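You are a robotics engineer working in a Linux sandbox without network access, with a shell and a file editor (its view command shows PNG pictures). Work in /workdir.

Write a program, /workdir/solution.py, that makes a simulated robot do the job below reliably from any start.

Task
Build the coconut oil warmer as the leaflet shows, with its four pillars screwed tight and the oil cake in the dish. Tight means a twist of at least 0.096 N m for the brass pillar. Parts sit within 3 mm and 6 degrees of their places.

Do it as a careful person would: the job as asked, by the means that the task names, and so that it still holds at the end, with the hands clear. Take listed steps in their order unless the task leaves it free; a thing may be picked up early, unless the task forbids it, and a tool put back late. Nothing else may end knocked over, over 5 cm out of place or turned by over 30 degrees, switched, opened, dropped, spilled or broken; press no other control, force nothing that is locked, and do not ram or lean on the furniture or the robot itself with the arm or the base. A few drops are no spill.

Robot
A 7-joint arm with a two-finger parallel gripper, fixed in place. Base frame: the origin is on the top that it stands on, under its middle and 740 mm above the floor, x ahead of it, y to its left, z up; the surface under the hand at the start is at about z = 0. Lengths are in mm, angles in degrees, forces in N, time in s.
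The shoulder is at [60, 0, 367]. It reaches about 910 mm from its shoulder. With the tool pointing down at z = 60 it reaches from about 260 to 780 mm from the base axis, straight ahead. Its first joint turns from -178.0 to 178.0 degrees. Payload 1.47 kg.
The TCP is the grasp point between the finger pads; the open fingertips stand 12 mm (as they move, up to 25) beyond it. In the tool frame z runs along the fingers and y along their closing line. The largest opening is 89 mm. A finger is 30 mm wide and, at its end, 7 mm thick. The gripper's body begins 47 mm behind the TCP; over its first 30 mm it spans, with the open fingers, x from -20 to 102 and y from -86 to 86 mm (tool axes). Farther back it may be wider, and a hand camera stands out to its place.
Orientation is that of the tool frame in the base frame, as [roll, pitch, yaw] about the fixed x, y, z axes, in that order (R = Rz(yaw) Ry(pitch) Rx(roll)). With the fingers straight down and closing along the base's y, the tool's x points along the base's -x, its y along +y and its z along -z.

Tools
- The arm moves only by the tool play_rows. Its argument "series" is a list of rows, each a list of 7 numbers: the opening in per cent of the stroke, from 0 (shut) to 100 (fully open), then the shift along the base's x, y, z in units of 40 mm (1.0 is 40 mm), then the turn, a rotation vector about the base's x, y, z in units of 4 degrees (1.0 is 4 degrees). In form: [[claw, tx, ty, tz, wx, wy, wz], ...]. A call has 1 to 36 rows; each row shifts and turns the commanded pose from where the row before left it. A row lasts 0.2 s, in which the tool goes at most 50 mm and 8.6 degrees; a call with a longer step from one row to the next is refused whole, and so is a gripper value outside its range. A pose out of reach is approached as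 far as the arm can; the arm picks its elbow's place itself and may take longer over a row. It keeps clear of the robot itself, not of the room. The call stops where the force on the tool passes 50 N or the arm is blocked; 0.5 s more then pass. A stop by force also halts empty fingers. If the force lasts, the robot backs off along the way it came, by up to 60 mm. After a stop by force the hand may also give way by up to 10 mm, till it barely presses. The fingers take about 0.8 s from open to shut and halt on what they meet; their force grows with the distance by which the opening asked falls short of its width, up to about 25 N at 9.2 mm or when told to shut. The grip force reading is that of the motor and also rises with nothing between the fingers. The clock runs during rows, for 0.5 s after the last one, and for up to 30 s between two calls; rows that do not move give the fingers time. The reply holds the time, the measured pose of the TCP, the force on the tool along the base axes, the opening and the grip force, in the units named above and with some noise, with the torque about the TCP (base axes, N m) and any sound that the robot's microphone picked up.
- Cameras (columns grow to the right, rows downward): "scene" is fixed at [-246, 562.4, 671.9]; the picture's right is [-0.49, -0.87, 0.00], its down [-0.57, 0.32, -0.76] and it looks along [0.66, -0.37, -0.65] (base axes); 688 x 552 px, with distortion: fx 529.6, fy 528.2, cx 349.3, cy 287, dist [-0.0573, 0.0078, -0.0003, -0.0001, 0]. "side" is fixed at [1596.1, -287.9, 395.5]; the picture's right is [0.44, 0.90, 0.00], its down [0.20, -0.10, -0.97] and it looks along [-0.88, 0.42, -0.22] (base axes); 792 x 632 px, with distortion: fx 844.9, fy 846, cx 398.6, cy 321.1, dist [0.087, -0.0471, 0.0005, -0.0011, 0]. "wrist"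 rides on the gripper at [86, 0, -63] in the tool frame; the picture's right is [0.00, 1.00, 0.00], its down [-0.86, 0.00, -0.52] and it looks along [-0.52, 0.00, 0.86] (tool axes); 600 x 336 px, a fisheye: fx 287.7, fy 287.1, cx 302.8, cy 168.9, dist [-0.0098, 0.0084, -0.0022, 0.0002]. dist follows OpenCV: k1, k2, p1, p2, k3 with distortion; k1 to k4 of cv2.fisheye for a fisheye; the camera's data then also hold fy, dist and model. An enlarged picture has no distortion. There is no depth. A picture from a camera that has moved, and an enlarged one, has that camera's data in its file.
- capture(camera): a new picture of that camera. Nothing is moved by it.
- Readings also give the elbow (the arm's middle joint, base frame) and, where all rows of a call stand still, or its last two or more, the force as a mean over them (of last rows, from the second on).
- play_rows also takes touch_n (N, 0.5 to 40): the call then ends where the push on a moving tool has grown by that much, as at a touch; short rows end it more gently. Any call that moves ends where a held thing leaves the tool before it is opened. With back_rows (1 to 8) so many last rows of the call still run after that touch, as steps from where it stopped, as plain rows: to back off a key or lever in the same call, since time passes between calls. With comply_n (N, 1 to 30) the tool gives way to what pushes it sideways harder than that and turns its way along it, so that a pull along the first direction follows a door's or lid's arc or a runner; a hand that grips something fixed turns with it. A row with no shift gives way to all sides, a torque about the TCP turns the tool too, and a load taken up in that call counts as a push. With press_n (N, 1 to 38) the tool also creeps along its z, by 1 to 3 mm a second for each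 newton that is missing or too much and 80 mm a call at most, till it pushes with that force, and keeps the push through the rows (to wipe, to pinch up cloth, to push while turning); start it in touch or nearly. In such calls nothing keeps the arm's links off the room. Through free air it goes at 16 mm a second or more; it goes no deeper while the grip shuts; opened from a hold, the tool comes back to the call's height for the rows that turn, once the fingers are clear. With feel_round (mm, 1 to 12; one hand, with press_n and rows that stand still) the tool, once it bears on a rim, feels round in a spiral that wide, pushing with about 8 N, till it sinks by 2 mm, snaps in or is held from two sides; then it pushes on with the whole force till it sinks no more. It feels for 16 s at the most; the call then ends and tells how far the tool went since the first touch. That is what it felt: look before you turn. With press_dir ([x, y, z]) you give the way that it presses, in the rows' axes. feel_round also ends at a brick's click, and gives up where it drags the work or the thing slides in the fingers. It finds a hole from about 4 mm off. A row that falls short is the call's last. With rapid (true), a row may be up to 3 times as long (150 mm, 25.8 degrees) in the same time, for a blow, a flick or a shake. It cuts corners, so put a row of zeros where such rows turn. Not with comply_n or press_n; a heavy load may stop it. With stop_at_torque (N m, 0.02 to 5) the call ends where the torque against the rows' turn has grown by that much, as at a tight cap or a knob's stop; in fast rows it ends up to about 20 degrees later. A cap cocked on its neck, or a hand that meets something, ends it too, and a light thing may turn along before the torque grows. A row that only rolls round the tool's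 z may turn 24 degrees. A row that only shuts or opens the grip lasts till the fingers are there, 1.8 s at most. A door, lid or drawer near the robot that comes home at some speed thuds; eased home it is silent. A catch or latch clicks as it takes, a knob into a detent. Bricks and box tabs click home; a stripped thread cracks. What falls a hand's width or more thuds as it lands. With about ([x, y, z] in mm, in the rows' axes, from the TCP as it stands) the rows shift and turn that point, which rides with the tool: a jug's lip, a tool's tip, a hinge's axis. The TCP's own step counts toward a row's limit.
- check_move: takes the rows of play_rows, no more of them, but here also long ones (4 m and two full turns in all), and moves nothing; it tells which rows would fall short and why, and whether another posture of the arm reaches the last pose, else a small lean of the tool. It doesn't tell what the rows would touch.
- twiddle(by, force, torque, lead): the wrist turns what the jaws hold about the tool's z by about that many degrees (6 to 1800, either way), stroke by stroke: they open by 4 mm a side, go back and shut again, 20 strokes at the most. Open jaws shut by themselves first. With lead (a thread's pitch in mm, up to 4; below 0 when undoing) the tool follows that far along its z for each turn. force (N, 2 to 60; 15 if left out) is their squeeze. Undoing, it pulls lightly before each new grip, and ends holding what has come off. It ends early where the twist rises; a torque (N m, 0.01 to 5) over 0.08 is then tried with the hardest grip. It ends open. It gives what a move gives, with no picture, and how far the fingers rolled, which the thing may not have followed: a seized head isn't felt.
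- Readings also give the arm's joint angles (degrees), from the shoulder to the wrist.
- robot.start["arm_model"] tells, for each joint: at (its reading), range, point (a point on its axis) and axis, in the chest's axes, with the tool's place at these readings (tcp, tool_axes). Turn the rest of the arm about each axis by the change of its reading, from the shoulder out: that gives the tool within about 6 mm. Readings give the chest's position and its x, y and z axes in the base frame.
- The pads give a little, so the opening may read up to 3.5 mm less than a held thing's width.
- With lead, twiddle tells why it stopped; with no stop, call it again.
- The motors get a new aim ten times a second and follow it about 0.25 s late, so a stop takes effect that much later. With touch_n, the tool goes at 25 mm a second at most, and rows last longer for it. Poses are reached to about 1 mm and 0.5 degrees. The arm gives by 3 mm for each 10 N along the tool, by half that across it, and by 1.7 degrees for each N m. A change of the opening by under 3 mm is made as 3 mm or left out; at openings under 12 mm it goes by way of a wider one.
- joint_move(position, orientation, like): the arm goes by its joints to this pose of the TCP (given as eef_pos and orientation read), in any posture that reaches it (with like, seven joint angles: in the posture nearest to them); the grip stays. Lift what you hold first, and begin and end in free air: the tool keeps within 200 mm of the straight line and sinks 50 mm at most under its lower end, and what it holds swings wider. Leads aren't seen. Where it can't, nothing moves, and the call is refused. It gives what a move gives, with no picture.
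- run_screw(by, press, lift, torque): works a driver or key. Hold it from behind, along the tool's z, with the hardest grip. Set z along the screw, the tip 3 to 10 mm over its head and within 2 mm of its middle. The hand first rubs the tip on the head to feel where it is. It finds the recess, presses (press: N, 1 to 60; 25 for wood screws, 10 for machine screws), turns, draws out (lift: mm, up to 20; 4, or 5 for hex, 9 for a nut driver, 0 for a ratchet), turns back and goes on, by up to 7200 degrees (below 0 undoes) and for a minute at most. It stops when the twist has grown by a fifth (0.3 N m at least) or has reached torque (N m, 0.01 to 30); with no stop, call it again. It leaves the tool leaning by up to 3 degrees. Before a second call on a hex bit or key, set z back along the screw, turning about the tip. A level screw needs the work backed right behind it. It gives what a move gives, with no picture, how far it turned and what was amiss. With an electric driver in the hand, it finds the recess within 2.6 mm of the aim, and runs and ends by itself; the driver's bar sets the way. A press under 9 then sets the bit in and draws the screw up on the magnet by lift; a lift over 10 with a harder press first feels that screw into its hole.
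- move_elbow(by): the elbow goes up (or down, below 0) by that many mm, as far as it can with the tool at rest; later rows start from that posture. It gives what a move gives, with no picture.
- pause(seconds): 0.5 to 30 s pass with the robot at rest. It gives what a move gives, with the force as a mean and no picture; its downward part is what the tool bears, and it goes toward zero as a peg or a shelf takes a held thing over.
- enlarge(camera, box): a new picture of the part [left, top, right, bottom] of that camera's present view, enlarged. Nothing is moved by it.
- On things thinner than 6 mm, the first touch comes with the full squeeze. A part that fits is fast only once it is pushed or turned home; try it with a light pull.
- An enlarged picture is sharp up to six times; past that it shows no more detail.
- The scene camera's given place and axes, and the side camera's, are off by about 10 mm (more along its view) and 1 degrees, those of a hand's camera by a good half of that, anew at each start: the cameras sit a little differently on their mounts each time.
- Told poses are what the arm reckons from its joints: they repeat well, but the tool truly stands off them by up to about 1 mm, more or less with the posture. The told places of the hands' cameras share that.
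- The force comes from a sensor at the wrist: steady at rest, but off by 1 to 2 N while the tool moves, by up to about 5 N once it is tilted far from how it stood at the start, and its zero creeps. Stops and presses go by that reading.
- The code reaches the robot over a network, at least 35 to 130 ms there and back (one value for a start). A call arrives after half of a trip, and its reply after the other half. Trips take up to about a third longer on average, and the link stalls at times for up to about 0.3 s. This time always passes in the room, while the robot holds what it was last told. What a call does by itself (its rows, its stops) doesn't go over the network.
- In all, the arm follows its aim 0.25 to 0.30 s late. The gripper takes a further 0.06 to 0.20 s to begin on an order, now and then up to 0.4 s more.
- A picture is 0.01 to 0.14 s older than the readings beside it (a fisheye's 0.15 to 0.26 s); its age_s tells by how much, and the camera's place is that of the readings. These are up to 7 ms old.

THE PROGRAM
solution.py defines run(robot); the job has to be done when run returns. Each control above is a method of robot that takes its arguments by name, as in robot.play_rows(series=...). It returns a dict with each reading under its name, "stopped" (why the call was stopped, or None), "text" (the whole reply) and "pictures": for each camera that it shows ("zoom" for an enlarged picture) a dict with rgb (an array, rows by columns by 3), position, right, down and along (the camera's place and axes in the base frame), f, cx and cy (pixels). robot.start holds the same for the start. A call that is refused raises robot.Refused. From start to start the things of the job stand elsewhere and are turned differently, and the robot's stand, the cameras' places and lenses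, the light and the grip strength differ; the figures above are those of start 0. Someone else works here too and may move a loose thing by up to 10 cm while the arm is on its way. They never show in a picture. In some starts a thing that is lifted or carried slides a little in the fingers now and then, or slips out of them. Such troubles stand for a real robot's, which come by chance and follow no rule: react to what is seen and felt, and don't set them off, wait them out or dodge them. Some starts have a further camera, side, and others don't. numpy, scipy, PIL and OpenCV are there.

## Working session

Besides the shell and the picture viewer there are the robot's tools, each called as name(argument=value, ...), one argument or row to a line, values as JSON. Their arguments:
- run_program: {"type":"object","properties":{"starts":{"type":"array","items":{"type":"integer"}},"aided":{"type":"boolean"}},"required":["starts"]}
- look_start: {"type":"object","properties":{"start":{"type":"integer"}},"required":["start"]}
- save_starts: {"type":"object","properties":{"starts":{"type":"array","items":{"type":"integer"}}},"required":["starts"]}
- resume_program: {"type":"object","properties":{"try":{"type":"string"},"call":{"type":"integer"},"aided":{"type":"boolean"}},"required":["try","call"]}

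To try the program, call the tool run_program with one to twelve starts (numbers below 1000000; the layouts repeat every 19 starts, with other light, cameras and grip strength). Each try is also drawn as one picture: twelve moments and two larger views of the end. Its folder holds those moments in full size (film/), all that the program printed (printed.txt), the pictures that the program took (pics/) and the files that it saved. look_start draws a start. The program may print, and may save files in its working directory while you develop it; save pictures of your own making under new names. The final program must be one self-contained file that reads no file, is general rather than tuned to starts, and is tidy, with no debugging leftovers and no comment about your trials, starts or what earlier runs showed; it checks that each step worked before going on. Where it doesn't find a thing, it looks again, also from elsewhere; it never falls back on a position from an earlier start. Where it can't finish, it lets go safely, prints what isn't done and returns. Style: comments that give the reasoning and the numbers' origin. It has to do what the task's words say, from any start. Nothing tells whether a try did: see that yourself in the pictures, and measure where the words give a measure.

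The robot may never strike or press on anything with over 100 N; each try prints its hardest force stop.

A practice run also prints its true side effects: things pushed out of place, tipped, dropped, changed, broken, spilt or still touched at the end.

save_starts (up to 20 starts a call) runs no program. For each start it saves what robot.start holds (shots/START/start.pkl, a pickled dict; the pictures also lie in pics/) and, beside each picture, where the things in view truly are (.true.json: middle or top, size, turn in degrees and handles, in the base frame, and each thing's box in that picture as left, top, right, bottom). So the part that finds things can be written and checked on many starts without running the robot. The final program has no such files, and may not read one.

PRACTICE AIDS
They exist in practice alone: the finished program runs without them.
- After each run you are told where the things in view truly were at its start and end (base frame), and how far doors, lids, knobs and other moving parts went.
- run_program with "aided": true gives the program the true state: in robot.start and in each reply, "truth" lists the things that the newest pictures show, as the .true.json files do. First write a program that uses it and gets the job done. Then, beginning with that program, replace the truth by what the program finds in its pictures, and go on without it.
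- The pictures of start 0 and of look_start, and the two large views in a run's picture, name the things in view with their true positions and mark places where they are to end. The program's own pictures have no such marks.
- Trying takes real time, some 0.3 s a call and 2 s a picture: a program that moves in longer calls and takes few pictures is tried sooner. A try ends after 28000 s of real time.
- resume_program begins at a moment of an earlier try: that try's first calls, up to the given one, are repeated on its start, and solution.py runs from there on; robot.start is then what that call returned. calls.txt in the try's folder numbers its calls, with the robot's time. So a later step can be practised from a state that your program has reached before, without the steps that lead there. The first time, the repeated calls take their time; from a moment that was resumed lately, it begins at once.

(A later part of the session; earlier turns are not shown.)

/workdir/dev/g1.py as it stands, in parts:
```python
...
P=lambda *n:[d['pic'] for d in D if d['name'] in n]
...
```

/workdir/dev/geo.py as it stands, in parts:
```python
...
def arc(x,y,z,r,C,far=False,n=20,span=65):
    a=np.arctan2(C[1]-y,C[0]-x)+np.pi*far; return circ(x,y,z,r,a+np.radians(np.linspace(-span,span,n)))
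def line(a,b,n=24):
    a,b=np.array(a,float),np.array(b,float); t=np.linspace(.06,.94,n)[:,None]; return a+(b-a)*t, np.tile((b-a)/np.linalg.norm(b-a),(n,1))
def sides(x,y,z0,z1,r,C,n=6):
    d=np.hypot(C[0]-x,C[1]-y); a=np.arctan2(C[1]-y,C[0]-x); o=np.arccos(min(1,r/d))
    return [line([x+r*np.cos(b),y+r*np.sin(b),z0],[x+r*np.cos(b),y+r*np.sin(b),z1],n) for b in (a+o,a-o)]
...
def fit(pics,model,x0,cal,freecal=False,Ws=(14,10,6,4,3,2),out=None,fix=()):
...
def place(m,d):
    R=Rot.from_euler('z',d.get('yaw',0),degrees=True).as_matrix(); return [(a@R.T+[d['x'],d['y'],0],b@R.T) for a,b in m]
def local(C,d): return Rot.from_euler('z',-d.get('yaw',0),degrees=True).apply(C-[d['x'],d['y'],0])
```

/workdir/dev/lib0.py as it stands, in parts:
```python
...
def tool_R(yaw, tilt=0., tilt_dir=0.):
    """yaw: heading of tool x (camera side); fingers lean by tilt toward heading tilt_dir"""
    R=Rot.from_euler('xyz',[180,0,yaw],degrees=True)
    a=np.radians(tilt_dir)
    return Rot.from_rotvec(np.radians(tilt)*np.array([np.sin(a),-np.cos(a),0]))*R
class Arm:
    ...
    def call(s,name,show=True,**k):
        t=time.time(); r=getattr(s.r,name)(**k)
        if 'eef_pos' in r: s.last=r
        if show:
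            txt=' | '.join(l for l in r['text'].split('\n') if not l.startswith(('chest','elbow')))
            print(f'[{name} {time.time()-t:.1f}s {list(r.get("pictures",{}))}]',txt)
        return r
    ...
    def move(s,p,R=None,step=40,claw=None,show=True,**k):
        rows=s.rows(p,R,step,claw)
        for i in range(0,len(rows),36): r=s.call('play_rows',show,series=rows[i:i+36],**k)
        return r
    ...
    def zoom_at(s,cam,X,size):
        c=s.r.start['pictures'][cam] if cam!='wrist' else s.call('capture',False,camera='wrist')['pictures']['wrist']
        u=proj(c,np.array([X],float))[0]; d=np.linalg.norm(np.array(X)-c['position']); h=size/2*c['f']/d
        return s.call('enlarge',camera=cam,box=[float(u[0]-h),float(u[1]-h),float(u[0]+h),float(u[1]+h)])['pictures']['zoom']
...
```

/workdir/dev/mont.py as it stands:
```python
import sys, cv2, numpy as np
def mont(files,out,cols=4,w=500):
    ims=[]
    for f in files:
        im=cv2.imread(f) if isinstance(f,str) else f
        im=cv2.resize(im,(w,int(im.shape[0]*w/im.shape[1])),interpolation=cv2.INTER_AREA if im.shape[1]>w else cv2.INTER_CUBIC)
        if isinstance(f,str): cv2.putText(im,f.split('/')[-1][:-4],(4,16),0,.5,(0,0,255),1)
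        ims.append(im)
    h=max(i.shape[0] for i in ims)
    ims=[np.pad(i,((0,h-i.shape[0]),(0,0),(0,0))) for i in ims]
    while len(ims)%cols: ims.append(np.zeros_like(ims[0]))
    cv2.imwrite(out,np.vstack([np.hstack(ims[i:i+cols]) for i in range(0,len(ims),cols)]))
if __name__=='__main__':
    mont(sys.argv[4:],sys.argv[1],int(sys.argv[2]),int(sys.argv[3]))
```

View /workdir/v/a.png

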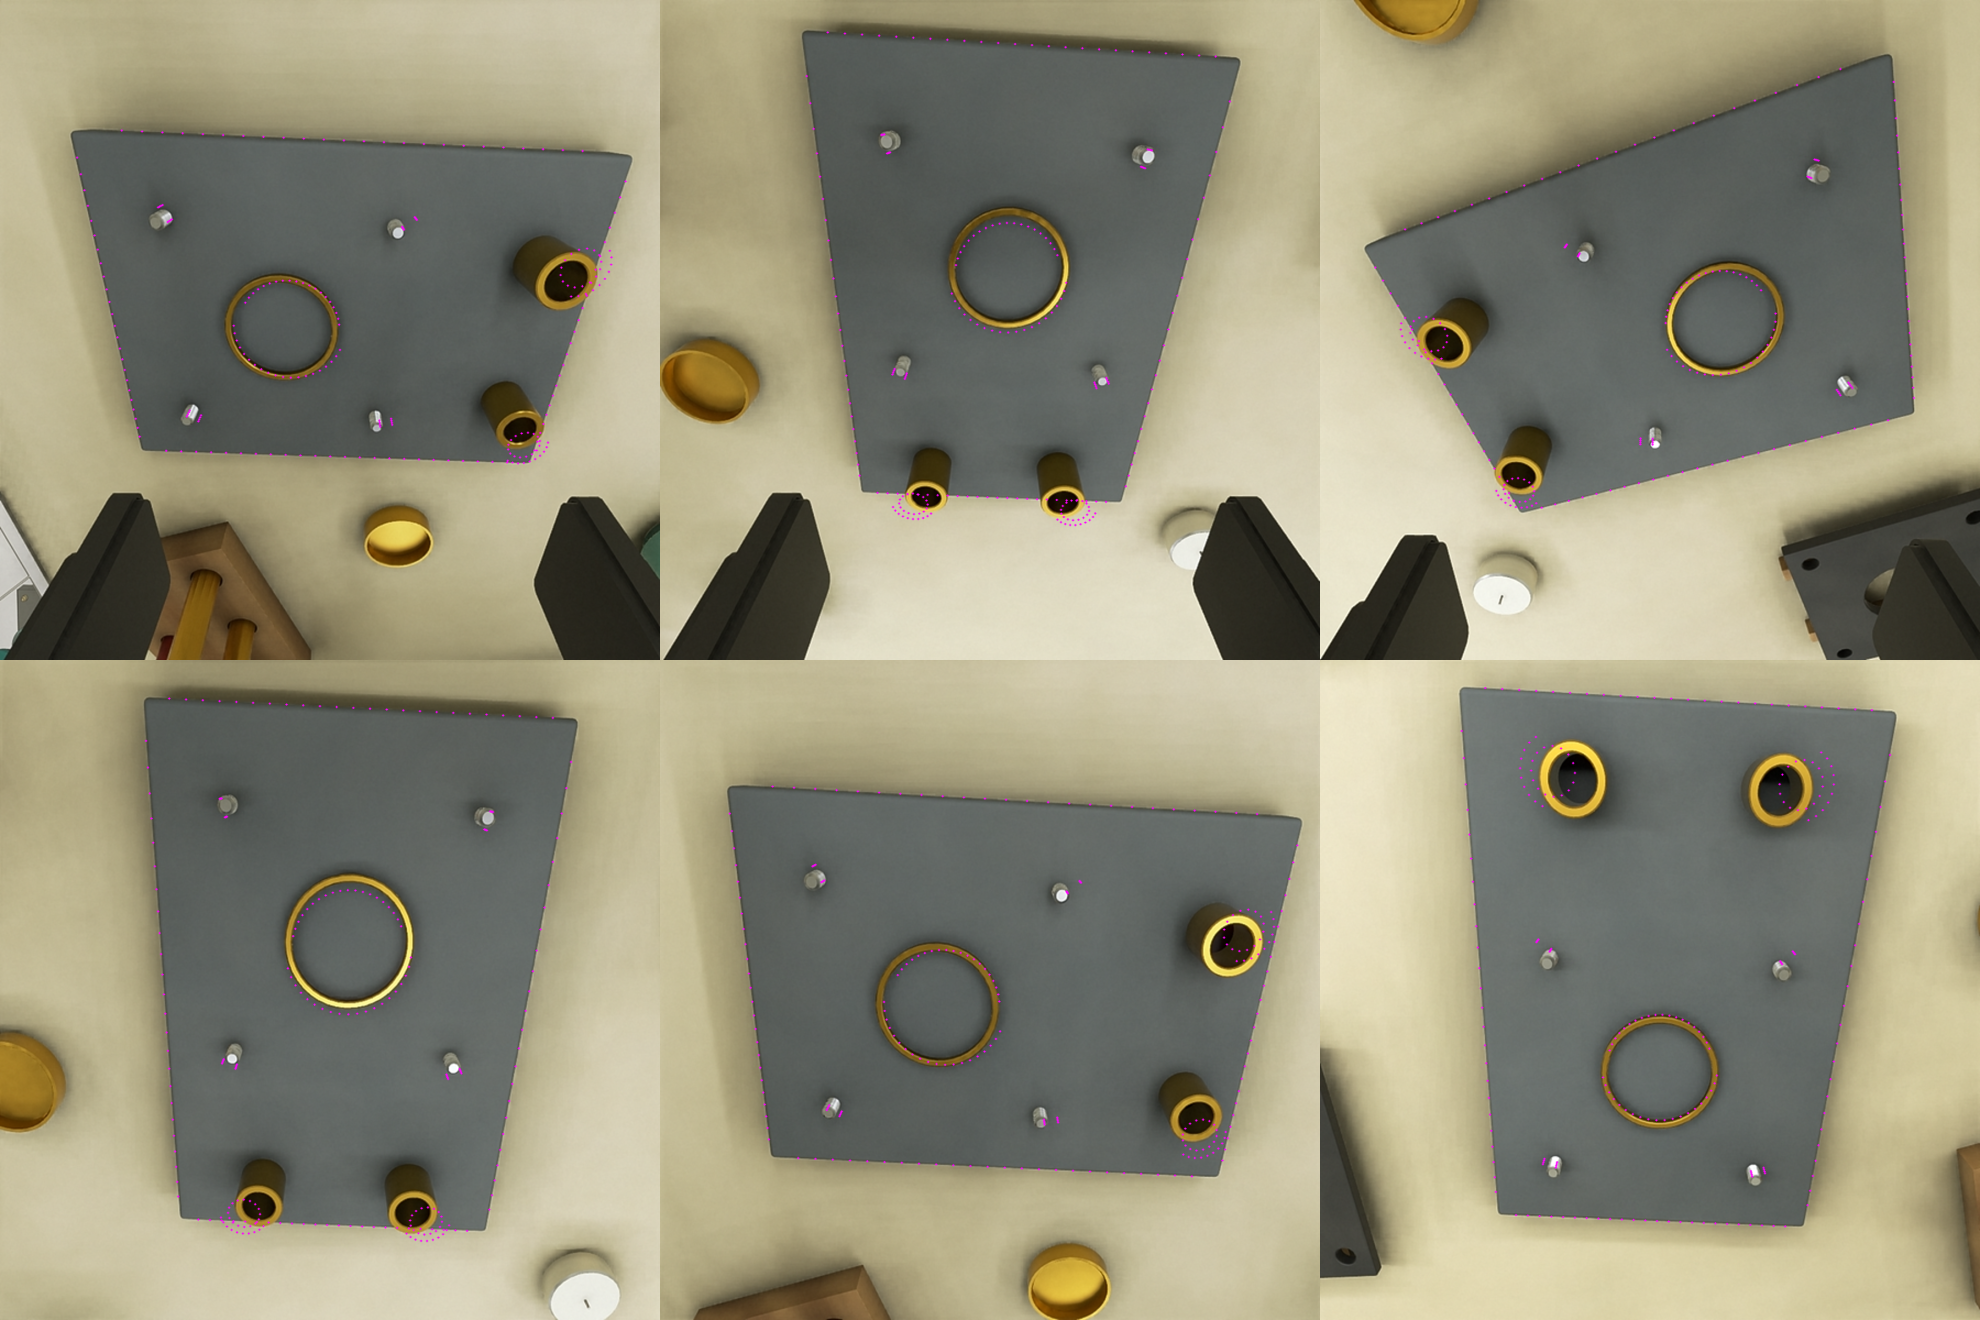

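```bash
cd /workdir/dev; cat > g2.py <<'EOF'
exec(open('g1.py').read().split("x0=")[0])
d,c=pickle.load(open('base0.pkl','rb'))
d.update(rx=-28,sx=80,sy=36,sz=42,px=47,py=47)
d,c=fit(P('base','ring'),base,d,c,False,Ws=(8,6,4,3),fix=['x','y','yaw','a','b','h','z0','st','pr'])
d,c=fit(P('base','ring'),base,d,c,True,Ws=(3,2,2),fix=['st','h'])
out=[None]
d2,c2=fit(P('base','ring'),base,d,np.r_[c,0],True,Ws=(2,2),fix=['st','h'])
pickle.dump((d,c),open('base1.pkl','wb'))
def dish(d,C):
    x,y=d['x'],d['y']; return [arc(x,y,d['h'],d['r'],C,True,span=90),arc(x,y,d['h'],d['ri'],C,span=80),arc(x,y,d['z0'],d['r0'],C)]+sides(x,y,d['z0']+3,d['h']-3,d['r0'],C)
fit(P('dish'),dish,dict(x=268,y=-6,h=41.5,r=29,ri=25,z0=10,r0=29),c,out=out)
fit(P('cup'),dish,dict(x=275,y=182,h=14,r=21.5,ri=19.5,z0=0,r0=21.5),c,out=out)
fit(P('chimney'),dish,dict(x=842,y=289,h=56,r=29,ri=26.5,z0=0,r0=29),c,out=out,Ws=(6,4,3))
def disc(d,C):
    x,y=d['x'],d['y']; return [arc(x,y,d['h'],d['r'],C,True,span=90),arc(x,y,d['h1'],d['r1'],C,span=70)]
fit(P('cake'),disc,dict(x=43,y=372,h=17,r=20,h1=18,r1=19),c,out=out,Ws=(10,6,4,3),fix=['h1'])
fit(P('tealight'),disc,dict(x=553,y=68,h=17.5,r=17.5,h1=18,r1=17.5),c,out=out,Ws=(10,6,4,3),fix=['h1'])
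def lid(d,C):
    x,y=d['x'],d['y']; return [arc(x,y,d['h'],d['r'],C,True,span=85),arc(x,y,d['h1'],d['r'],C,span=70),arc(x,y,d['hk'],d['rk'],C,True)]
fit(P('lid'),lid,dict(x=707,y=434,h=8,r=29,h1=6,hk=28,rk=8),c,out=out,Ws=(10,6,4,3))
def plate(d,C):
    C=local(C,d); a,h=d['a'],d['h']; b=a; m=[]
    for p,q in (((a,b),(-a,b)),((-a,b),(-a,-b)),((-a,-b),(a,-b)),((a,-b),(a,b))):
        nrm=np.array([q[1]-p[1],p[0]-q[0]]); z=h if nrm@(C[:2]-p)<0 else d['z0']
        m.append(line([*p,z],[*q,z]))
    m+=[arc(0,0,h,d['r'],C),arc(0,0,d['z0'],d['r'],C,True)]
    for s in (1,-1):
        for t in (1,-1): m+=[arc(s*d['p'],t*d['p'],h,d['pr'],C,n=8)]
    return place(m,d)
fit(P('plate'),plate,dict(x=632,y=302,yaw=3,a=59,h=20,z0=12,r=23,p=47,pr=5.5),c,out=out,Ws=(6,4,3))
def rack(d,C):
    C=local(C,d); m=[]
    for x,y in ((-56,-28),(0,-28),(56,-28),(-56,28)):
        m+=[arc(x,y,d['h'],d['r'],C,True,n=10),arc(x,y,d['hp'],d['rp'],C,True,n=6)]+sides(x,y,30,75,d['r'],C)
    m+=sides(0,28,30,80,d['rb'],C)+sides(56,28,30,70,d['rd'],C)+[arc(56,28,d['hd'],d['Rd'],C,True)]
    return place(m,d)
fit(P('rack'),rack,dict(x=189,y=314,yaw=19,h=83,r=9,hp=93,rp=4,rb=6.5,rd=6,hd=116,Rd=10),c,out=out,Ws=(4,3,2))
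o=out[1:]
mont([o[i] for i in (0,2,5,6,8,10,12,15,16)],'../v/a.png',3,660)
EOF
python3 g2.py
```

```text
{'x': 424.68, 'y': 218.91, 'yaw': -91.43, 'a': 105.0, 'b': 75.0, 'h': 15.98, 'z0': 1.0, 'st': 2.0, 'rx': -28.12, 'rz': 21.18, 'ro': 24.76, 'ri': 22.83, 'sx': 80.01, 'sy': 33.94, 'sz': 43.07, 'si': 7.5, 'so': 10.57, 'px': 46.0, 'py': 45.97, 'pr': 3.0} [-5.67 -0.92  5.26 -0.28 -0.32  1.15] med 0.26
{'x': 424.7, 'y': 218.94, 'yaw': -90.86, 'a': 104.81, 'b': 74.83, 'h': 15.98, 'z0': -0.07, 'st': 2.0, 'rx': -28.06, 'rz': 20.96, 'ro': 24.76, 'ri': 22.78, 'sx': 79.89, 'sy': 33.85, 'sz': 42.92, 'si': 7.4, 'so': 10.58, 'px': 45.91, 'py': 45.89, 'pr': 2.97} [-6.46 -1.01  5.77 -0.27 -0.59  1.62] med 0.25
{'x': 424.7, 'y': 218.94, 'yaw': -90.95, 'a': 104.92, 'b': 74.9, 'h': 15.98, 'z0': -1.17, 'st': 2.0, 'rx': -28.1, 'rz': 20.85, 'ro': 24.78, 'ri': 22.84, 'sx': 79.99, 'sy': 33.9, 'sz': 42.83, 'si': 7.4, 'so': 10.56, 'px': 45.98, 'py': 45.97, 'pr': 2.98} [-6.32 -1.26  6.02 -0.22 -0.54  1.54 -0.24] med 0.23
{'x': 267.91, 'y': -5.31, 'h': 39.57, 'r': 28.22, 'ri': 25.24, 'z0': 8.14, 'r0': 28.4} [-6.46 -1.01  5.77 -0.27 -0.59  1.62] med 0.52
{'x': 274.22, 'y': 182.07, 'h': 12.16, 'r': 21.72, 'ri': 19.95, 'z0': -1.51, 'r0': 21.45} [-6.46 -1.01  5.77 -0.27 -0.59  1.62] med 0.39
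{'x': 843.05, 'y': 289.18, 'h': 53.21, 'r': 29.11, 'ri': 25.73, 'z0': 2.39, 'r0': 30.58} [-6.46 -1.01  5.77 -0.27 -0.59  1.62] med 0.51
{'x': 42.42, 'y': 372.32, 'h': 13.79, 'r': 19.95, 'h1': 18.0, 'r1': 19.74} [-6.46 -1.01  5.77 -0.27 -0.59  1.62] med 0.61
{'x': 552.69, 'y': 68.57, 'h': 16.27, 'r': 17.48, 'h1': 18.0, 'r1': 18.13} [-6.46 -1.01  5.77 -0.27 -0.59  1.62] med 0.65
{'x': 705.24, 'y': 434.87, 'h': 3.48, 'r': 30.45, 'h1': 9.87, 'hk': 20.37, 'rk': 10.11} [-6.46 -1.01  5.77 -0.27 -0.59  1.62] med 0.63
{'x': 631.21, 'y': 302.58, 'yaw': 4.8, 'a': 58.66, 'h': 16.92, 'z0': 10.25, 'r': 23.13, 'p': 45.86, 'pr': 4.91} [-6.46 -1.01  5.77 -0.27 -0.59  1.62] med 0.31
{'x': 187.88, 'y': 314.62, 'yaw': 19.95, 'h': 80.09, 'r': 8.85, 'hp': 89.24, 'rp': 4.17, 'rb': 6.87, 'rd': 6.46, 'hd': 114.9, 'Rd': 10.27} [-6.46 -1.01  5.77 -0.27 -0.59  1.62] med 0.27
```

View /workdir/v/a.png

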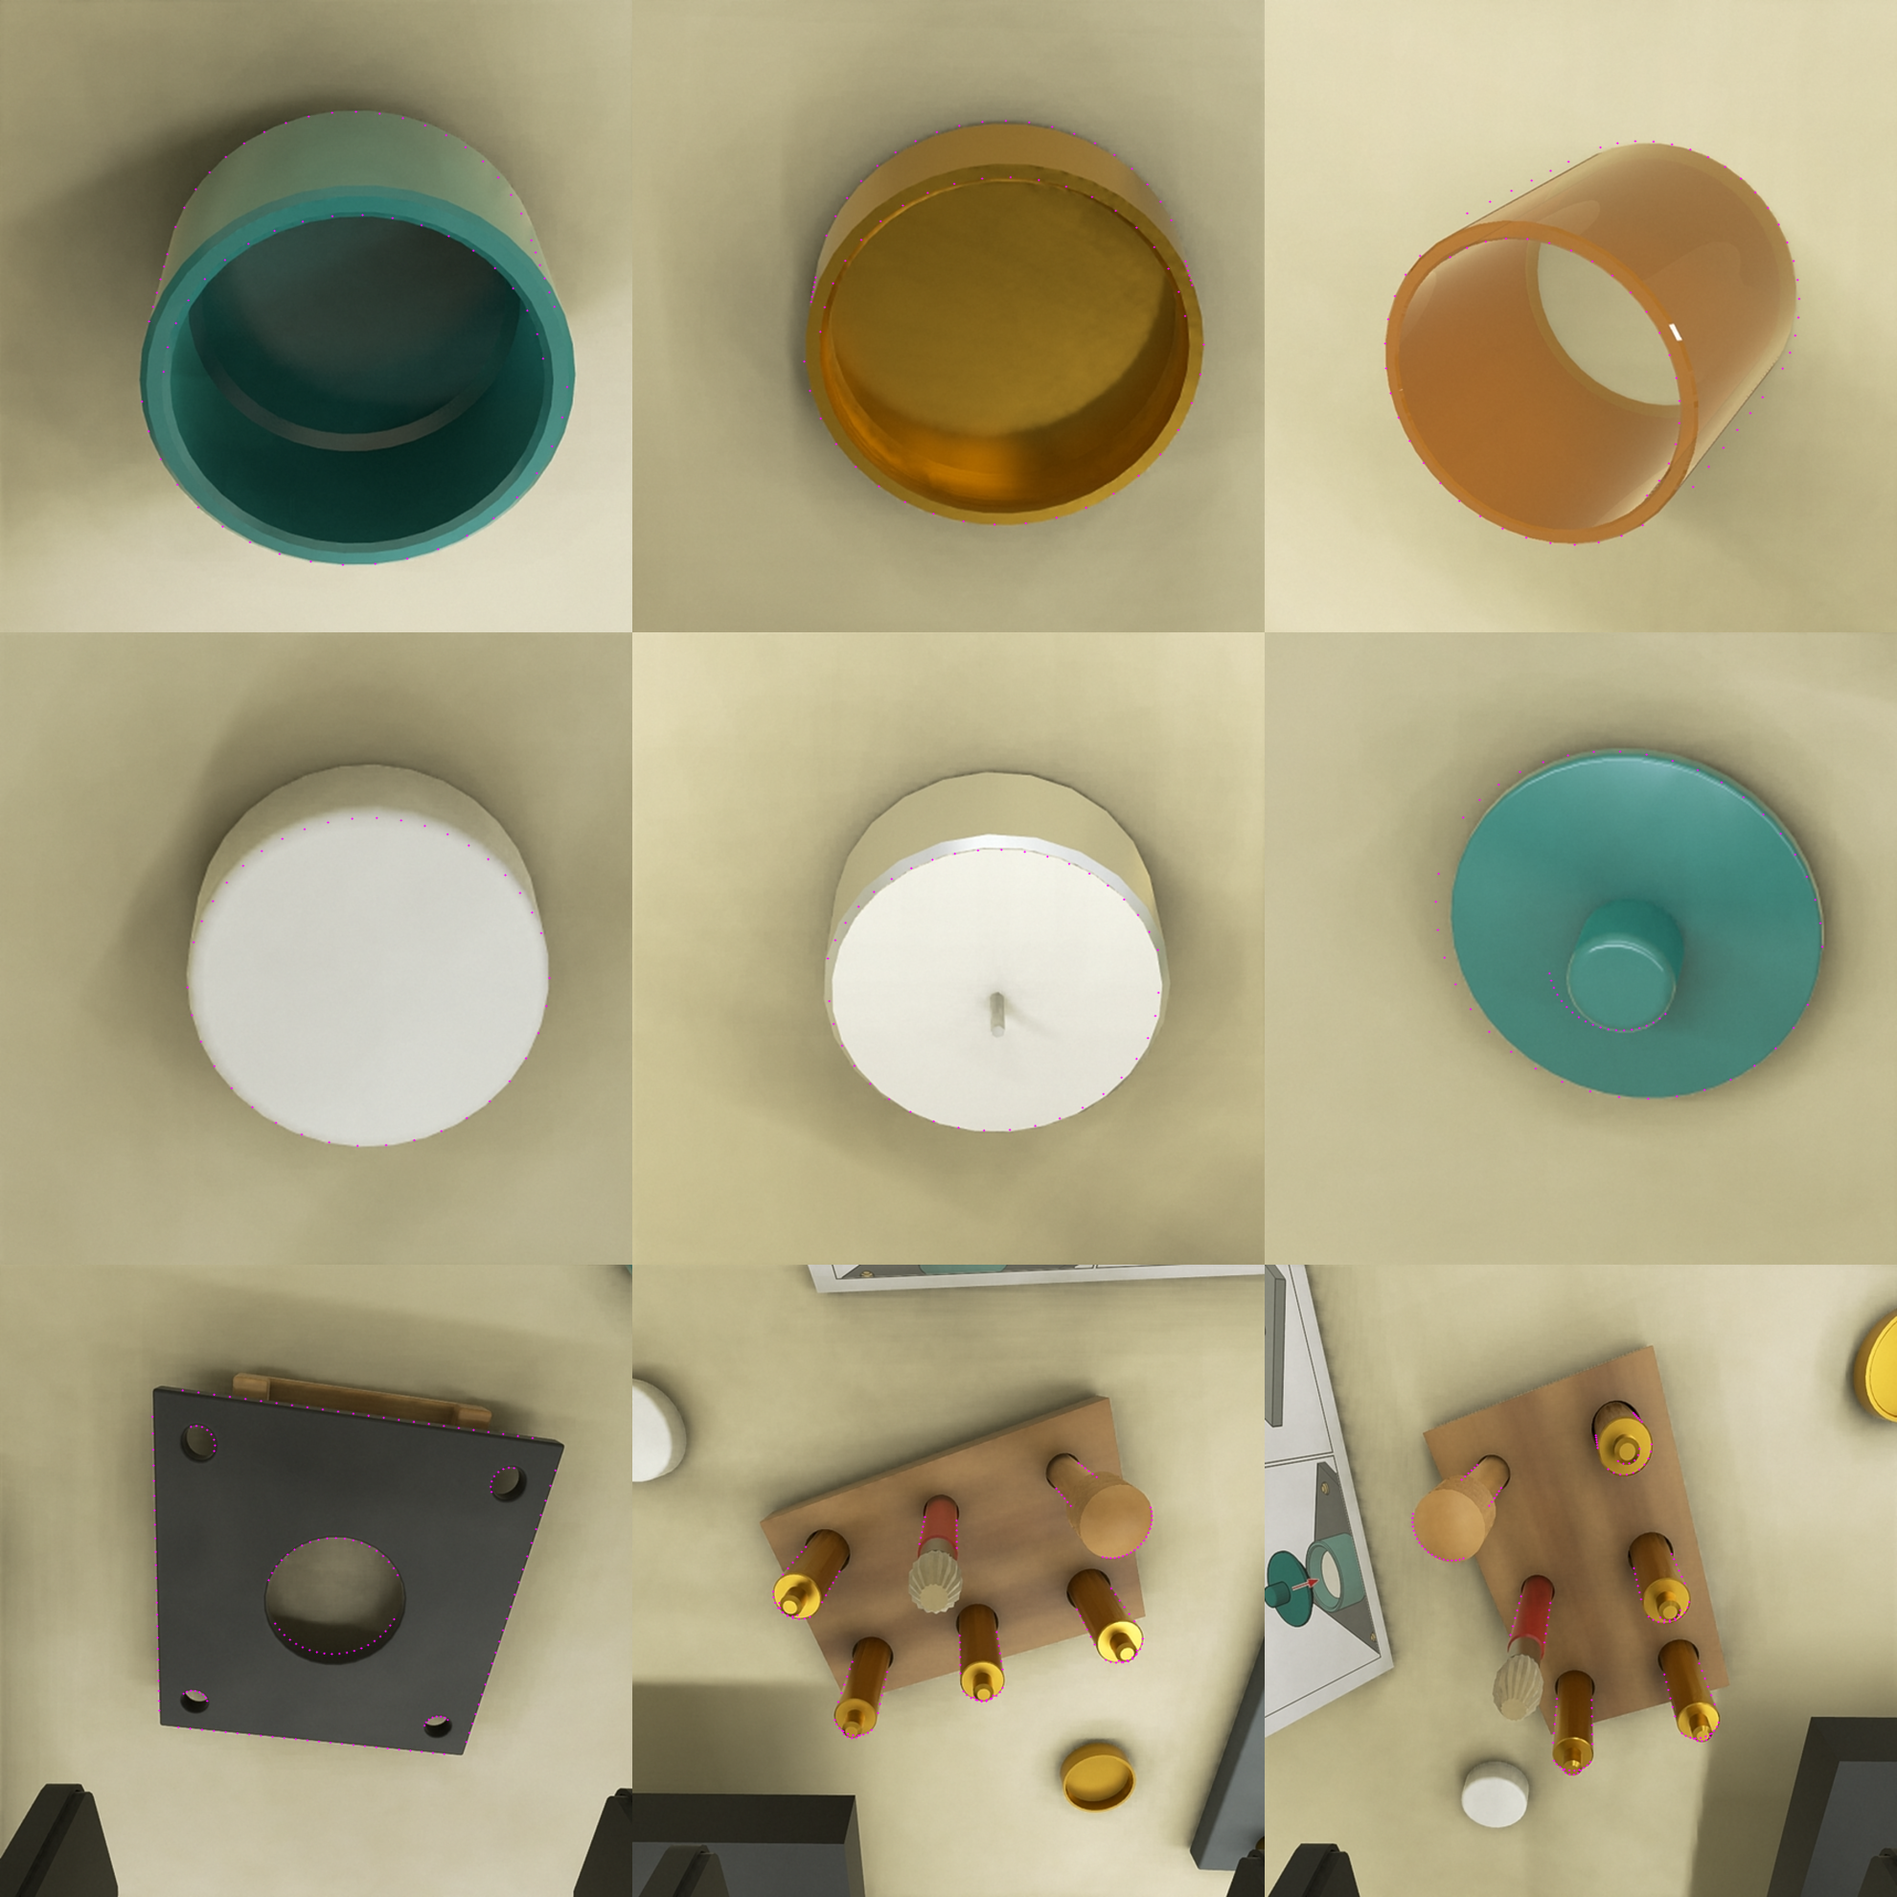

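```bash
cd /workdir/dev; python3 - <<'EOF'
s=open('g2.py').read()
s=s.replace("d,c=pickle.load(open('base0.pkl','rb'))","d,c=pickle.load(open('base1.pkl','rb'))")
a=s.index("d.update(rx");b=s.index("pickle.dump")
s=s[:a]+"""for k in ('h','z0','rz','sz'): d[k]+=3.05
d['yaw']=-91.9; c=np.array([-5.0,-2.6,3.1,-.27,0,.75])
d,c=fit(P('base','ring'),base,d,c,True,Ws=(10,6,4,3,2,2),fix=[k for k in d if k not in 'xy'])
d,c=fit(P('base','ring'),base,d,c,True,Ws=(2,2),fix=['st','h','yaw'])
out=[None]
"""+s[b:].replace('base1','base2')
s=s.replace("Ws=(10,6,4,3))\ndef plate","Ws=(10,8,6,4,3))\ndef plate").replace('p=47,pr=5.5','p=46,pr=5')
open('g3.py','w').write(s)
EOF
python3 g3.py
python3 - <<'EOF'
import cv2,numpy as np
d='/workdir/runs/004_start0/pics/'
a=cv2.imread(d+'002_zoom.png')[50:500,340:660]; b=cv2.imread(d+'005_zoom.png')[220:480,170:560]; c=cv2.imread(d+'008_zoom.png')[270:430,650:770]; e=cv2.imread(d+'003_zoom.png')[110:470,180:570]
f=lambda im,s:cv2.resize(im,None,fx=s,fy=s,interpolation=cv2.INTER_CUBIC)
o=np.zeros((1000,1700,3),np.uint8); a=f(a,2.2); o[:a.shape[0],:a.shape[1]]=a; b=f(b,1.6); o[:b.shape[0],710:710+b.shape[1]]=b; e=f(e,1.6); o[420:420+e.shape[0],710:710+e.shape[1]]=e; c=f(c,3); o[:480,1340:1700]=c
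cv2.imwrite('/workdir/v/a.png',o)
EOF
```

```text
{'x': 424.69, 'y': 218.92, 'yaw': -91.9, 'a': 104.81, 'b': 74.83, 'h': 19.03, 'z0': 2.98, 'st': 2.0, 'rx': -28.06, 'rz': 24.01, 'ro': 24.76, 'ri': 22.78, 'sx': 79.89, 'sy': 33.85, 'sz': 45.97, 'si': 7.4, 'so': 10.58, 'px': 45.91, 'py': 45.89, 'pr': 2.97} [-4.94  0.48  3.11 -0.28 -0.06  0.73] med 0.25
{'x': 424.7, 'y': 218.92, 'yaw': -91.9, 'a': 104.81, 'b': 74.83, 'h': 19.03, 'z0': 2.98, 'st': 2.0, 'rx': -28.06, 'rz': 24.0, 'ro': 24.76, 'ri': 22.77, 'sx': 79.87, 'sy': 33.84, 'sz': 45.97, 'si': 7.38, 'so': 10.59, 'px': 45.91, 'py': 45.89, 'pr': 2.97} [-4.94  0.47  3.12 -0.27 -0.06  0.73] med 0.24
{'x': 267.92, 'y': -5.34, 'h': 42.66, 'r': 28.21, 'ri': 25.27, 'z0': 11.18, 'r0': 28.4} [-4.94  0.47  3.12 -0.27 -0.06  0.73] med 0.54
{'x': 274.4, 'y': 182.34, 'h': 15.15, 'r': 21.58, 'ri': 20.07, 'z0': 2.23, 'r0': 21.55} [-4.94  0.47  3.12 -0.27 -0.06  0.73] med 0.23
{'x': 841.62, 'y': 288.75, 'h': 56.01, 'r': 29.06, 'ri': 25.81, 'z0': 0.73, 'r0': 28.76} [-4.94  0.47  3.12 -0.27 -0.06  0.73] med 0.32
{'x': 42.39, 'y': 372.49, 'h': 16.75, 'r': 20.01, 'h1': 18.0, 'r1': 19.82} [-4.94  0.47  3.12 -0.27 -0.06  0.73] med 0.99
{'x': 552.34, 'y': 67.77, 'h': 17.77, 'r': 17.68, 'h1': 18.0, 'r1': 17.71} [-4.94  0.47  3.12 -0.27 -0.06  0.73] med 0.2
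{'x': 705.44, 'y': 435.64, 'h': 6.1, 'r': 28.93, 'h1': 2.09, 'hk': 25.04, 'rk': 7.98} [-4.94  0.47  3.12 -0.27 -0.06  0.73] med 0.46
{'x': 631.22, 'y': 302.59, 'yaw': 3.76, 'a': 58.67, 'h': 19.96, 'z0': 13.29, 'r': 23.13, 'p': 45.85, 'pr': 4.92} [-4.94  0.47  3.12 -0.27 -0.06  0.73] med 0.31
{'x': 187.88, 'y': 314.64, 'yaw': 18.91, 'h': 83.17, 'r': 8.85, 'hp': 92.32, 'rp': 4.16, 'rb': 6.87, 'rd': 6.56, 'hd': 117.54, 'Rd': 10.46} [-4.94  0.47  3.12 -0.27 -0.06  0.73] med 0.28
```

View /workdir/v/a.png

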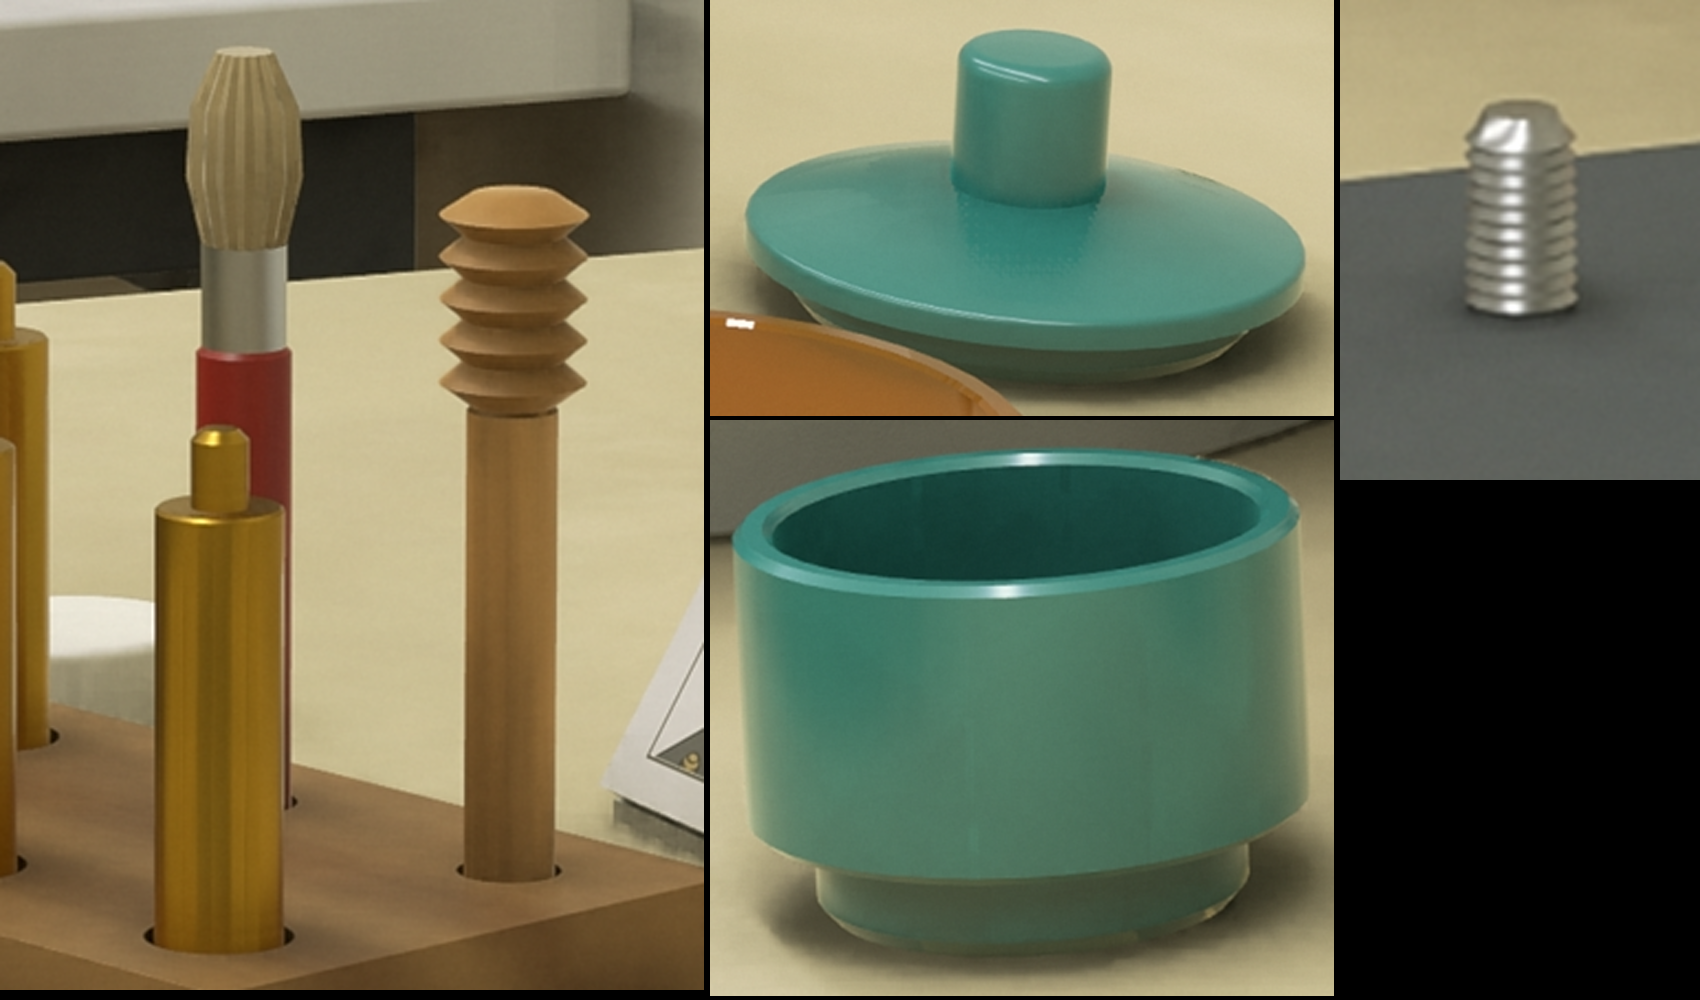

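```bash
cd /workdir; cat > dev/e3.py <<'EOF'
def short(r): return f"t{r['t']} p{r['eef_pos']} o{r['orientation']} F{r['wrist_force']} M{r['torque']} w{r['width']} g{r['gripper_force']} j7 {r['joint angles'][6]} stop:{r['stopped']} "+' | '.join(l for l in r['text'].split('\n') if l.split(':')[0] not in ('t','eef_pos','orientation','wrist_force','torque','width','gripper_force','joint angles','elbow','chest position','chest axes') and not l.startswith('joints allow'))
def run(robot):
    a=Arm(robot); f=open('log.txt','w')
    def L(n,r): print(n,short(r),file=f,flush=True)
    def step(d,n=1,**k): return a.call('play_rows',False,series=[[a.claw,*(np.array(d)/40/n).tolist(),0,0,0]]*n,**k)
    def settle(p,R):
        for i in range(3):
            r=a.move(p,R,show=False); L('settle',r)
            if np.abs(a.p-p).max()<.15: break
    a.call('joint_move',False,position=[300,300,300],orientation=[180,0,19],like=[50,10,0,120,0,50,26])
    for d in ([0,0,0],[.2,0,0],[.2,0,0],[.2,0,0],[-.2,0,0],[-.2,0,0],[-.2,0,0],[0,0,.3],[0,0,-.3],[0,0,0]): L(d,step(d))
    P=np.array([249.9,306.3,0]); R=tool_R(19)
    a.move(P+[0,0,170],R,claw=45,show=False); settle(P+[0,0,170],R)
    settle(P+[0,0,82],R)
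    a.claw=0; L('grip',step([0,0,0])); a.call('capture',False,camera='wrist')
    L('lift',step([0,0,30],3)); L('lift',step([0,0,70],3)); L('p',a.call('pause',False,seconds=.5))
    a.call('enlarge',False,camera='wrist',box=[150,36,450,336])
    S=np.array([424.7,218.9,0])+Rot.from_euler('z',-91.9,degrees=True).apply([18,-46,0])
    R=tool_R(120)
    a.move(S+[0,0,180],R,show=False); settle(S+[0,0,77+30+6],R)
    a.call('enlarge',False,camera='wrist',box=[150,36,450,336]); a.zoom_at('side',S+[0,0,60],150)
    for i in range(12):
        r=step([0,0,-1]); L('down',r)
        if r['wrist_force'][2]>6: break
    a.zoom_at('side',S+[0,0,60],150)
    for i in range(3):
        r=a.call('twiddle',False,by=1800,force=15,torque=.14,lead=1); L('tw',r)
        a.zoom_at('side',S+[0,0,60],150)
        if 'tight' in r['text'] or 'twist' in r['text']: break
    a.claw=45; L('up',step([0,0,80],3))
EOF
cat dev/lib0.py dev/e3.py > solution.py
```

```text
(no output)
```

run_program(
  starts=[0],
)

```text
start 0: the program ran to its end; ended at 138 s after 46 calls; force stops 0; side effects: none; picture: runs/006_start0/film.png
truly, at the start (base frame, mm): slate base middle [425.0, 219.0, 23.0], turned -92.0 degrees; candle cup middle [275.0, 182.0, 7.0], turned 93.0 degrees; tealight middle [553.0, 68.0, 9.0], turned 138.0 degrees; glass chimney middle [842.0, 289.0, 28.0], turned 140.0 degrees; top plate middle [632.0, 302.0, 16.0], turned 3.0 degrees; teal dish middle [268.0, -6.0, 21.0], turned 129.0 degrees; coconut oil cake middle [43.0, 372.0, 9.0], turned -141.0 degrees; teal lid middle [707.0, 434.0, 15.0], turned -36.0 degrees; round brush middle [180.0, 341.0, 69.0], turned 19.0 degrees; oil dipper middle [233.0, 359.0, 63.0], turned 19.0 degrees; brass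 pillar middle [144.0, 270.0, 50.0], turned 19.0 degrees; brass pillar middle [197.0, 288.0, 50.0], turned 19.0 degrees; brass pillar middle [251.0, 306.0, 50.0], turned 19.0 degrees; brass pillar middle [127.0, 323.0, 50.0], turned 19.0 degrees; plate rest middle [632.0, 302.0, 6.0], turned 3.0 degrees; leaflet middle [336.0, 528.0, 133.0], turned 2.0 degrees
truly, at the end (base frame, mm): slate base middle [424.0, 218.0, 23.0], turned -92.0 degrees; candle cup middle [275.0, 182.0, 7.0], turned 93.0 degrees; tealight middle [553.0, 68.0, 9.0], turned 138.0 degrees; glass chimney middle [842.0, 289.0, 28.0], turned 140.0 degrees; top plate middle [632.0, 302.0, 16.0], turned 3.0 degrees; teal dish middle [268.0, -6.0, 21.0], turned 129.0 degrees; coconut oil cake middle [43.0, 372.0, 9.0], turned -141.0 degrees; teal lid middle [707.0, 434.0, 15.0], turned -36.0 degrees; round brush middle [180.0, 341.0, 69.0], turned 19.0 degrees; oil dipper middle [230.0, 365.0, 63.0], turned 19.0 degrees; brass pillar middle [144.0, 270.0, 50.0], turned 19.0 degrees; brass pillar middle [197.0, 288.0, 50.0], turned 19.0 degrees; brass pillar middle [378.0, 202.0, 65.0], turned 126.0 degrees; brass pillar middle [127.0, 323.0, 50.0], turned 19.0 degrees; parts block middle [189.0, 314.0, 11.0], turned 19.0 degrees; plate rest middle [632.0, 302.0, 6.0], turned 3.0 degrees
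[enlarge 2.0s ['zoom']] 6.77 times; it has an f, cx and cy of its own
[enlarge 1.4s ['zoom']] 6.77 times; it has an f, cx and cy of its own
[enlarge 1.8s ['zoom']] 6.77 times; it has an f, cx and cy of its own
[enlarge 1.9s ['zoom']] 6.77 times; it has an f, cx and cy of its own
```

```bash
cd /workdir; d=$(ls -d runs/* | tail -1); cat $d/log.txt; python3 dev/mont.py v/a.png 4 450 $(ls $d/pics/*.png | tail -n +4)
```

```text
[0, 0, 0] t5.1 p[299.9, 300.2, 300.0] o[-180.0, 0.0, 19.0] F[0.1, 0.2, -0.2] M[-0.03, 0.03, 0.0] w88.8 g0.0 j7 31.8 stop:None mean force: [0.01, -0.09, -0.15]
[0.2, 0, 0] t6.0 p[299.9, 300.2, 300.0] o[-180.0, 0.0, 19.0] F[-0.1, -0.2, -0.1] M[0.04, -0.01, 0.0] w88.8 g0.0 j7 31.8 stop:None 
[0.2, 0, 0] t6.8 p[299.8, 300.2, 300.0] o[-180.0, 0.0, 19.0] F[0.1, -0.1, -0.1] M[0.01, 0.01, 0.0] w88.8 g0.1 j7 31.8 stop:None 
[0.2, 0, 0] t7.6 p[301.0, 299.6, 299.9] o[-180.0, -0.1, 19.0] F[0.1, 0.2, 0.0] M[-0.02, 0.01, 0.0] w88.8 g0.1 j7 31.7 stop:None 
[-0.2, 0, 0] t8.4 p[301.0, 299.7, 299.8] o[-180.0, 0.0, 19.0] F[-0.3, 0.1, -0.2] M[-0.01, -0.03, 0.0] w88.8 g0.0 j7 31.7 stop:None 
[-0.2, 0, 0] t9.2 p[299.8, 300.1, 300.0] o[-180.0, -0.1, 19.0] F[0.2, -0.1, 0.1] M[0.01, 0.03, 0.0] w88.8 g0.1 j7 31.8 stop:None 
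[-0.2, 0, 0] t10.0 p[299.9, 300.0, 300.0] o[-180.0, 0.0, 19.0] F[0.0, 0.0, 0.3] M[0.0, 0.01, 0.0] w88.8 g0.0 j7 31.8 stop:None 
[0, 0, 0.3] t10.8 p[299.9, 300.0, 300.0] o[-180.0, 0.0, 19.0] F[-0.3, -0.1, -0.1] M[0.02, -0.04, 0.0] w88.8 g0.0 j7 31.8 stop:None 
[0, 0, -0.3] t11.6 p[299.9, 300.0, 300.0] o[-180.0, 0.0, 19.0] F[-0.1, -0.3, 0.0] M[0.05, -0.01, 0.0] w88.8 g0.1 j7 31.8 stop:None 
[0, 0, 0] t12.4 p[299.9, 300.0, 300.0] o[-180.0, 0.0, 19.0] F[0.2, -0.1, 0.1] M[0.02, 0.03, -0.01] w88.8 g0.0 j7 31.8 stop:None mean force: [0.06, -0.04, 0.01]
settle t14.7 p[249.9, 306.4, 170.0] o[-179.9, -0.1, 19.0] F[0.0, -0.4, -0.1] M[0.07, 0.01, 0.0] w39.6 g0.1 j7 38.4 stop:None 
settle t15.9 p[250.1, 305.8, 82.5] o[179.9, 0.2, 19.1] F[-0.2, -0.7, 0.1] M[0.1, -0.02, 0.01] w39.6 g0.1 j7 43.1 stop:None 
settle t16.7 p[250.4, 306.8, 82.3] o[179.9, 0.1, 19.1] F[0.0, -0.4, -0.1] M[0.06, 0.01, 0.01] w39.6 g0.0 j7 43.1 stop:None 
settle t17.5 p[249.2, 305.9, 81.4] o[-179.7, -0.3, 18.6] F[-0.1, -0.3, 0.0] M[0.05, -0.02, 0.0] w39.6 g0.1 j7 43.8 stop:None 
grip t18.9 p[249.2, 305.8, 81.4] o[-179.7, -0.3, 18.6] F[0.4, -0.5, 0.1] M[0.01, 0.01, -0.01] w18.0 g25.5 j7 43.9 stop:None mean force: [0.32, -0.4, 0.17]
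lift t20.3 p[249.1, 305.6, 112.1] o[-179.7, -0.2, 18.5] F[-0.1, -0.1, -1.4] M[0.02, -0.01, 0.0] w18.0 g24.8 j7 41.6 stop:None 
lift t21.6 p[248.9, 306.0, 181.4] o[-179.7, -0.3, 18.6] F[-0.1, -0.3, -1.9] M[0.05, -0.02, -0.01] w18.0 g25.4 j7 38.4 stop:None 
p t22.6 p[248.9, 305.9, 181.7] o[-179.7, -0.3, 18.6] F[0.1, 0.0, -1.7] M[0.0, 0.01, 0.0] w18.0 g25.1 j7 38.4 stop:None mean force: [0.02, 0.01, -1.63]
settle t27.0 p[378.2, 202.4, 112.7] o[-179.8, -0.1, 119.9] F[0.2, 0.5, -1.6] M[-0.06, 0.03, 0.01] w18.0 g25.3 j7 -92.0 stop:None 
settle t27.8 p[377.9, 202.5, 113.3] o[-179.8, -0.1, 120.5] F[0.0, 0.0, -1.7] M[0.0, 0.0, 0.0] w18.0 g24.8 j7 -92.4 stop:None 
settle t28.6 p[378.2, 202.3, 112.3] o[-180.0, 0.4, 120.0] F[-0.3, 0.0, -1.8] M[0.02, -0.04, 0.0] w18.0 g25.3 j7 -91.0 stop:None 
down t29.6 p[378.2, 202.4, 111.8] o[-180.0, 0.4, 120.0] F[0.2, -0.4, -1.7] M[0.07, 0.04, 0.0] w18.0 g24.7 j7 -91.1 stop:None 
down t30.4 p[378.1, 202.2, 110.2] o[-180.0, 0.4, 120.0] F[-0.1, -0.5, -1.4] M[0.07, -0.01, 0.0] w18.0 g25.1 j7 -91.2 stop:None 
down t31.2 p[378.1, 202.2, 109.8] o[179.9, 0.4, 120.0] F[-0.4, -0.4, -1.4] M[0.07, -0.06, 0.0] w18.0 g25.1 j7 -91.2 stop:None 
down t32.0 p[378.1, 202.2, 108.2] o[-180.0, 0.4, 120.0] F[0.1, 0.1, -1.3] M[-0.02, 0.02, 0.0] w18.0 g24.3 j7 -91.4 stop:None 
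down t32.8 p[378.2, 202.2, 107.8] o[-180.0, 0.4, 120.0] F[0.0, 0.1, -1.3] M[-0.01, 0.01, -0.01] w18.0 g25.1 j7 -91.4 stop:None 
down t33.6 p[378.0, 202.4, 107.3] o[-180.0, 0.4, 120.0] F[0.2, 0.2, -1.1] M[-0.02, 0.03, 0.0] w18.0 g24.8 j7 -91.5 stop:None 
down t34.4 p[377.8, 202.3, 106.0] o[-180.0, 0.4, 120.0] F[0.3, -0.2, -1.4] M[0.04, 0.04, 0.0] w18.0 g24.3 j7 -91.6 stop:None 
down t35.2 p[377.8, 202.2, 104.6] o[-180.0, 0.4, 120.0] F[0.3, -0.3, -1.2] M[0.04, 0.03, 0.0] w18.0 g24.5 j7 -91.7 stop:None 
down t36.1 p[377.8, 202.1, 104.1] o[179.9, 0.4, 120.0] F[0.2, -0.1, -1.4] M[0.02, -0.01, 0.01] w18.0 g25.2 j7 -91.8 stop:None 
down t36.9 p[377.8, 202.0, 102.3] o[179.9, 0.4, 120.0] F[0.3, -0.1, -1.6] M[0.02, 0.0, 0.0] w18.0 g24.6 j7 -91.9 stop:None 
down t37.7 p[377.9, 202.0, 101.8] o[179.9, 0.4, 120.0] F[0.0, -0.3, -1.6] M[0.05, -0.05, 0.0] w18.0 g24.8 j7 -92.0 stop:None 
down t38.5 p[378.1, 202.0, 100.7] o[180.0, 0.4, 119.9] F[0.6, -1.0, -1.2] M[0.08, 0.03, 0.0] w18.0 g25.2 j7 -92.1 stop:None 
tw t102.7 p[377.3, 202.6, 96.5] o[-180.0, 0.0, -170.8] F[-0.2, -0.4, -0.2] M[0.07, -0.04, 0.01] w28.1 g0.0 j7 175.4 stop:None mean force: [-0.05, -0.36, -0.17] | fingers rolled: 1190.0 | strokes: 7
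tw t136.2 p[377.1, 202.8, 95.3] o[179.9, -0.6, -2.6] F[-0.2, -0.2, -0.2] M[0.03, -0.04, 0.0] w28.1 g0.0 j7 30.2 stop:the twist at the wrist rose to the torque asked for mean force: [-0.15, -0.2, -0.25] | fingers rolled: 231.0 | strokes: 4 | stopped: the twist at the wrist rose to the torque asked for
up t137.5 p[377.9, 203.1, 176.0] o[179.9, -0.7, -2.6] F[0.4, 0.3, -0.2] M[-0.05, 0.06, 0.0] w40.0 g0.0 j7 36.7 stop:None 
```

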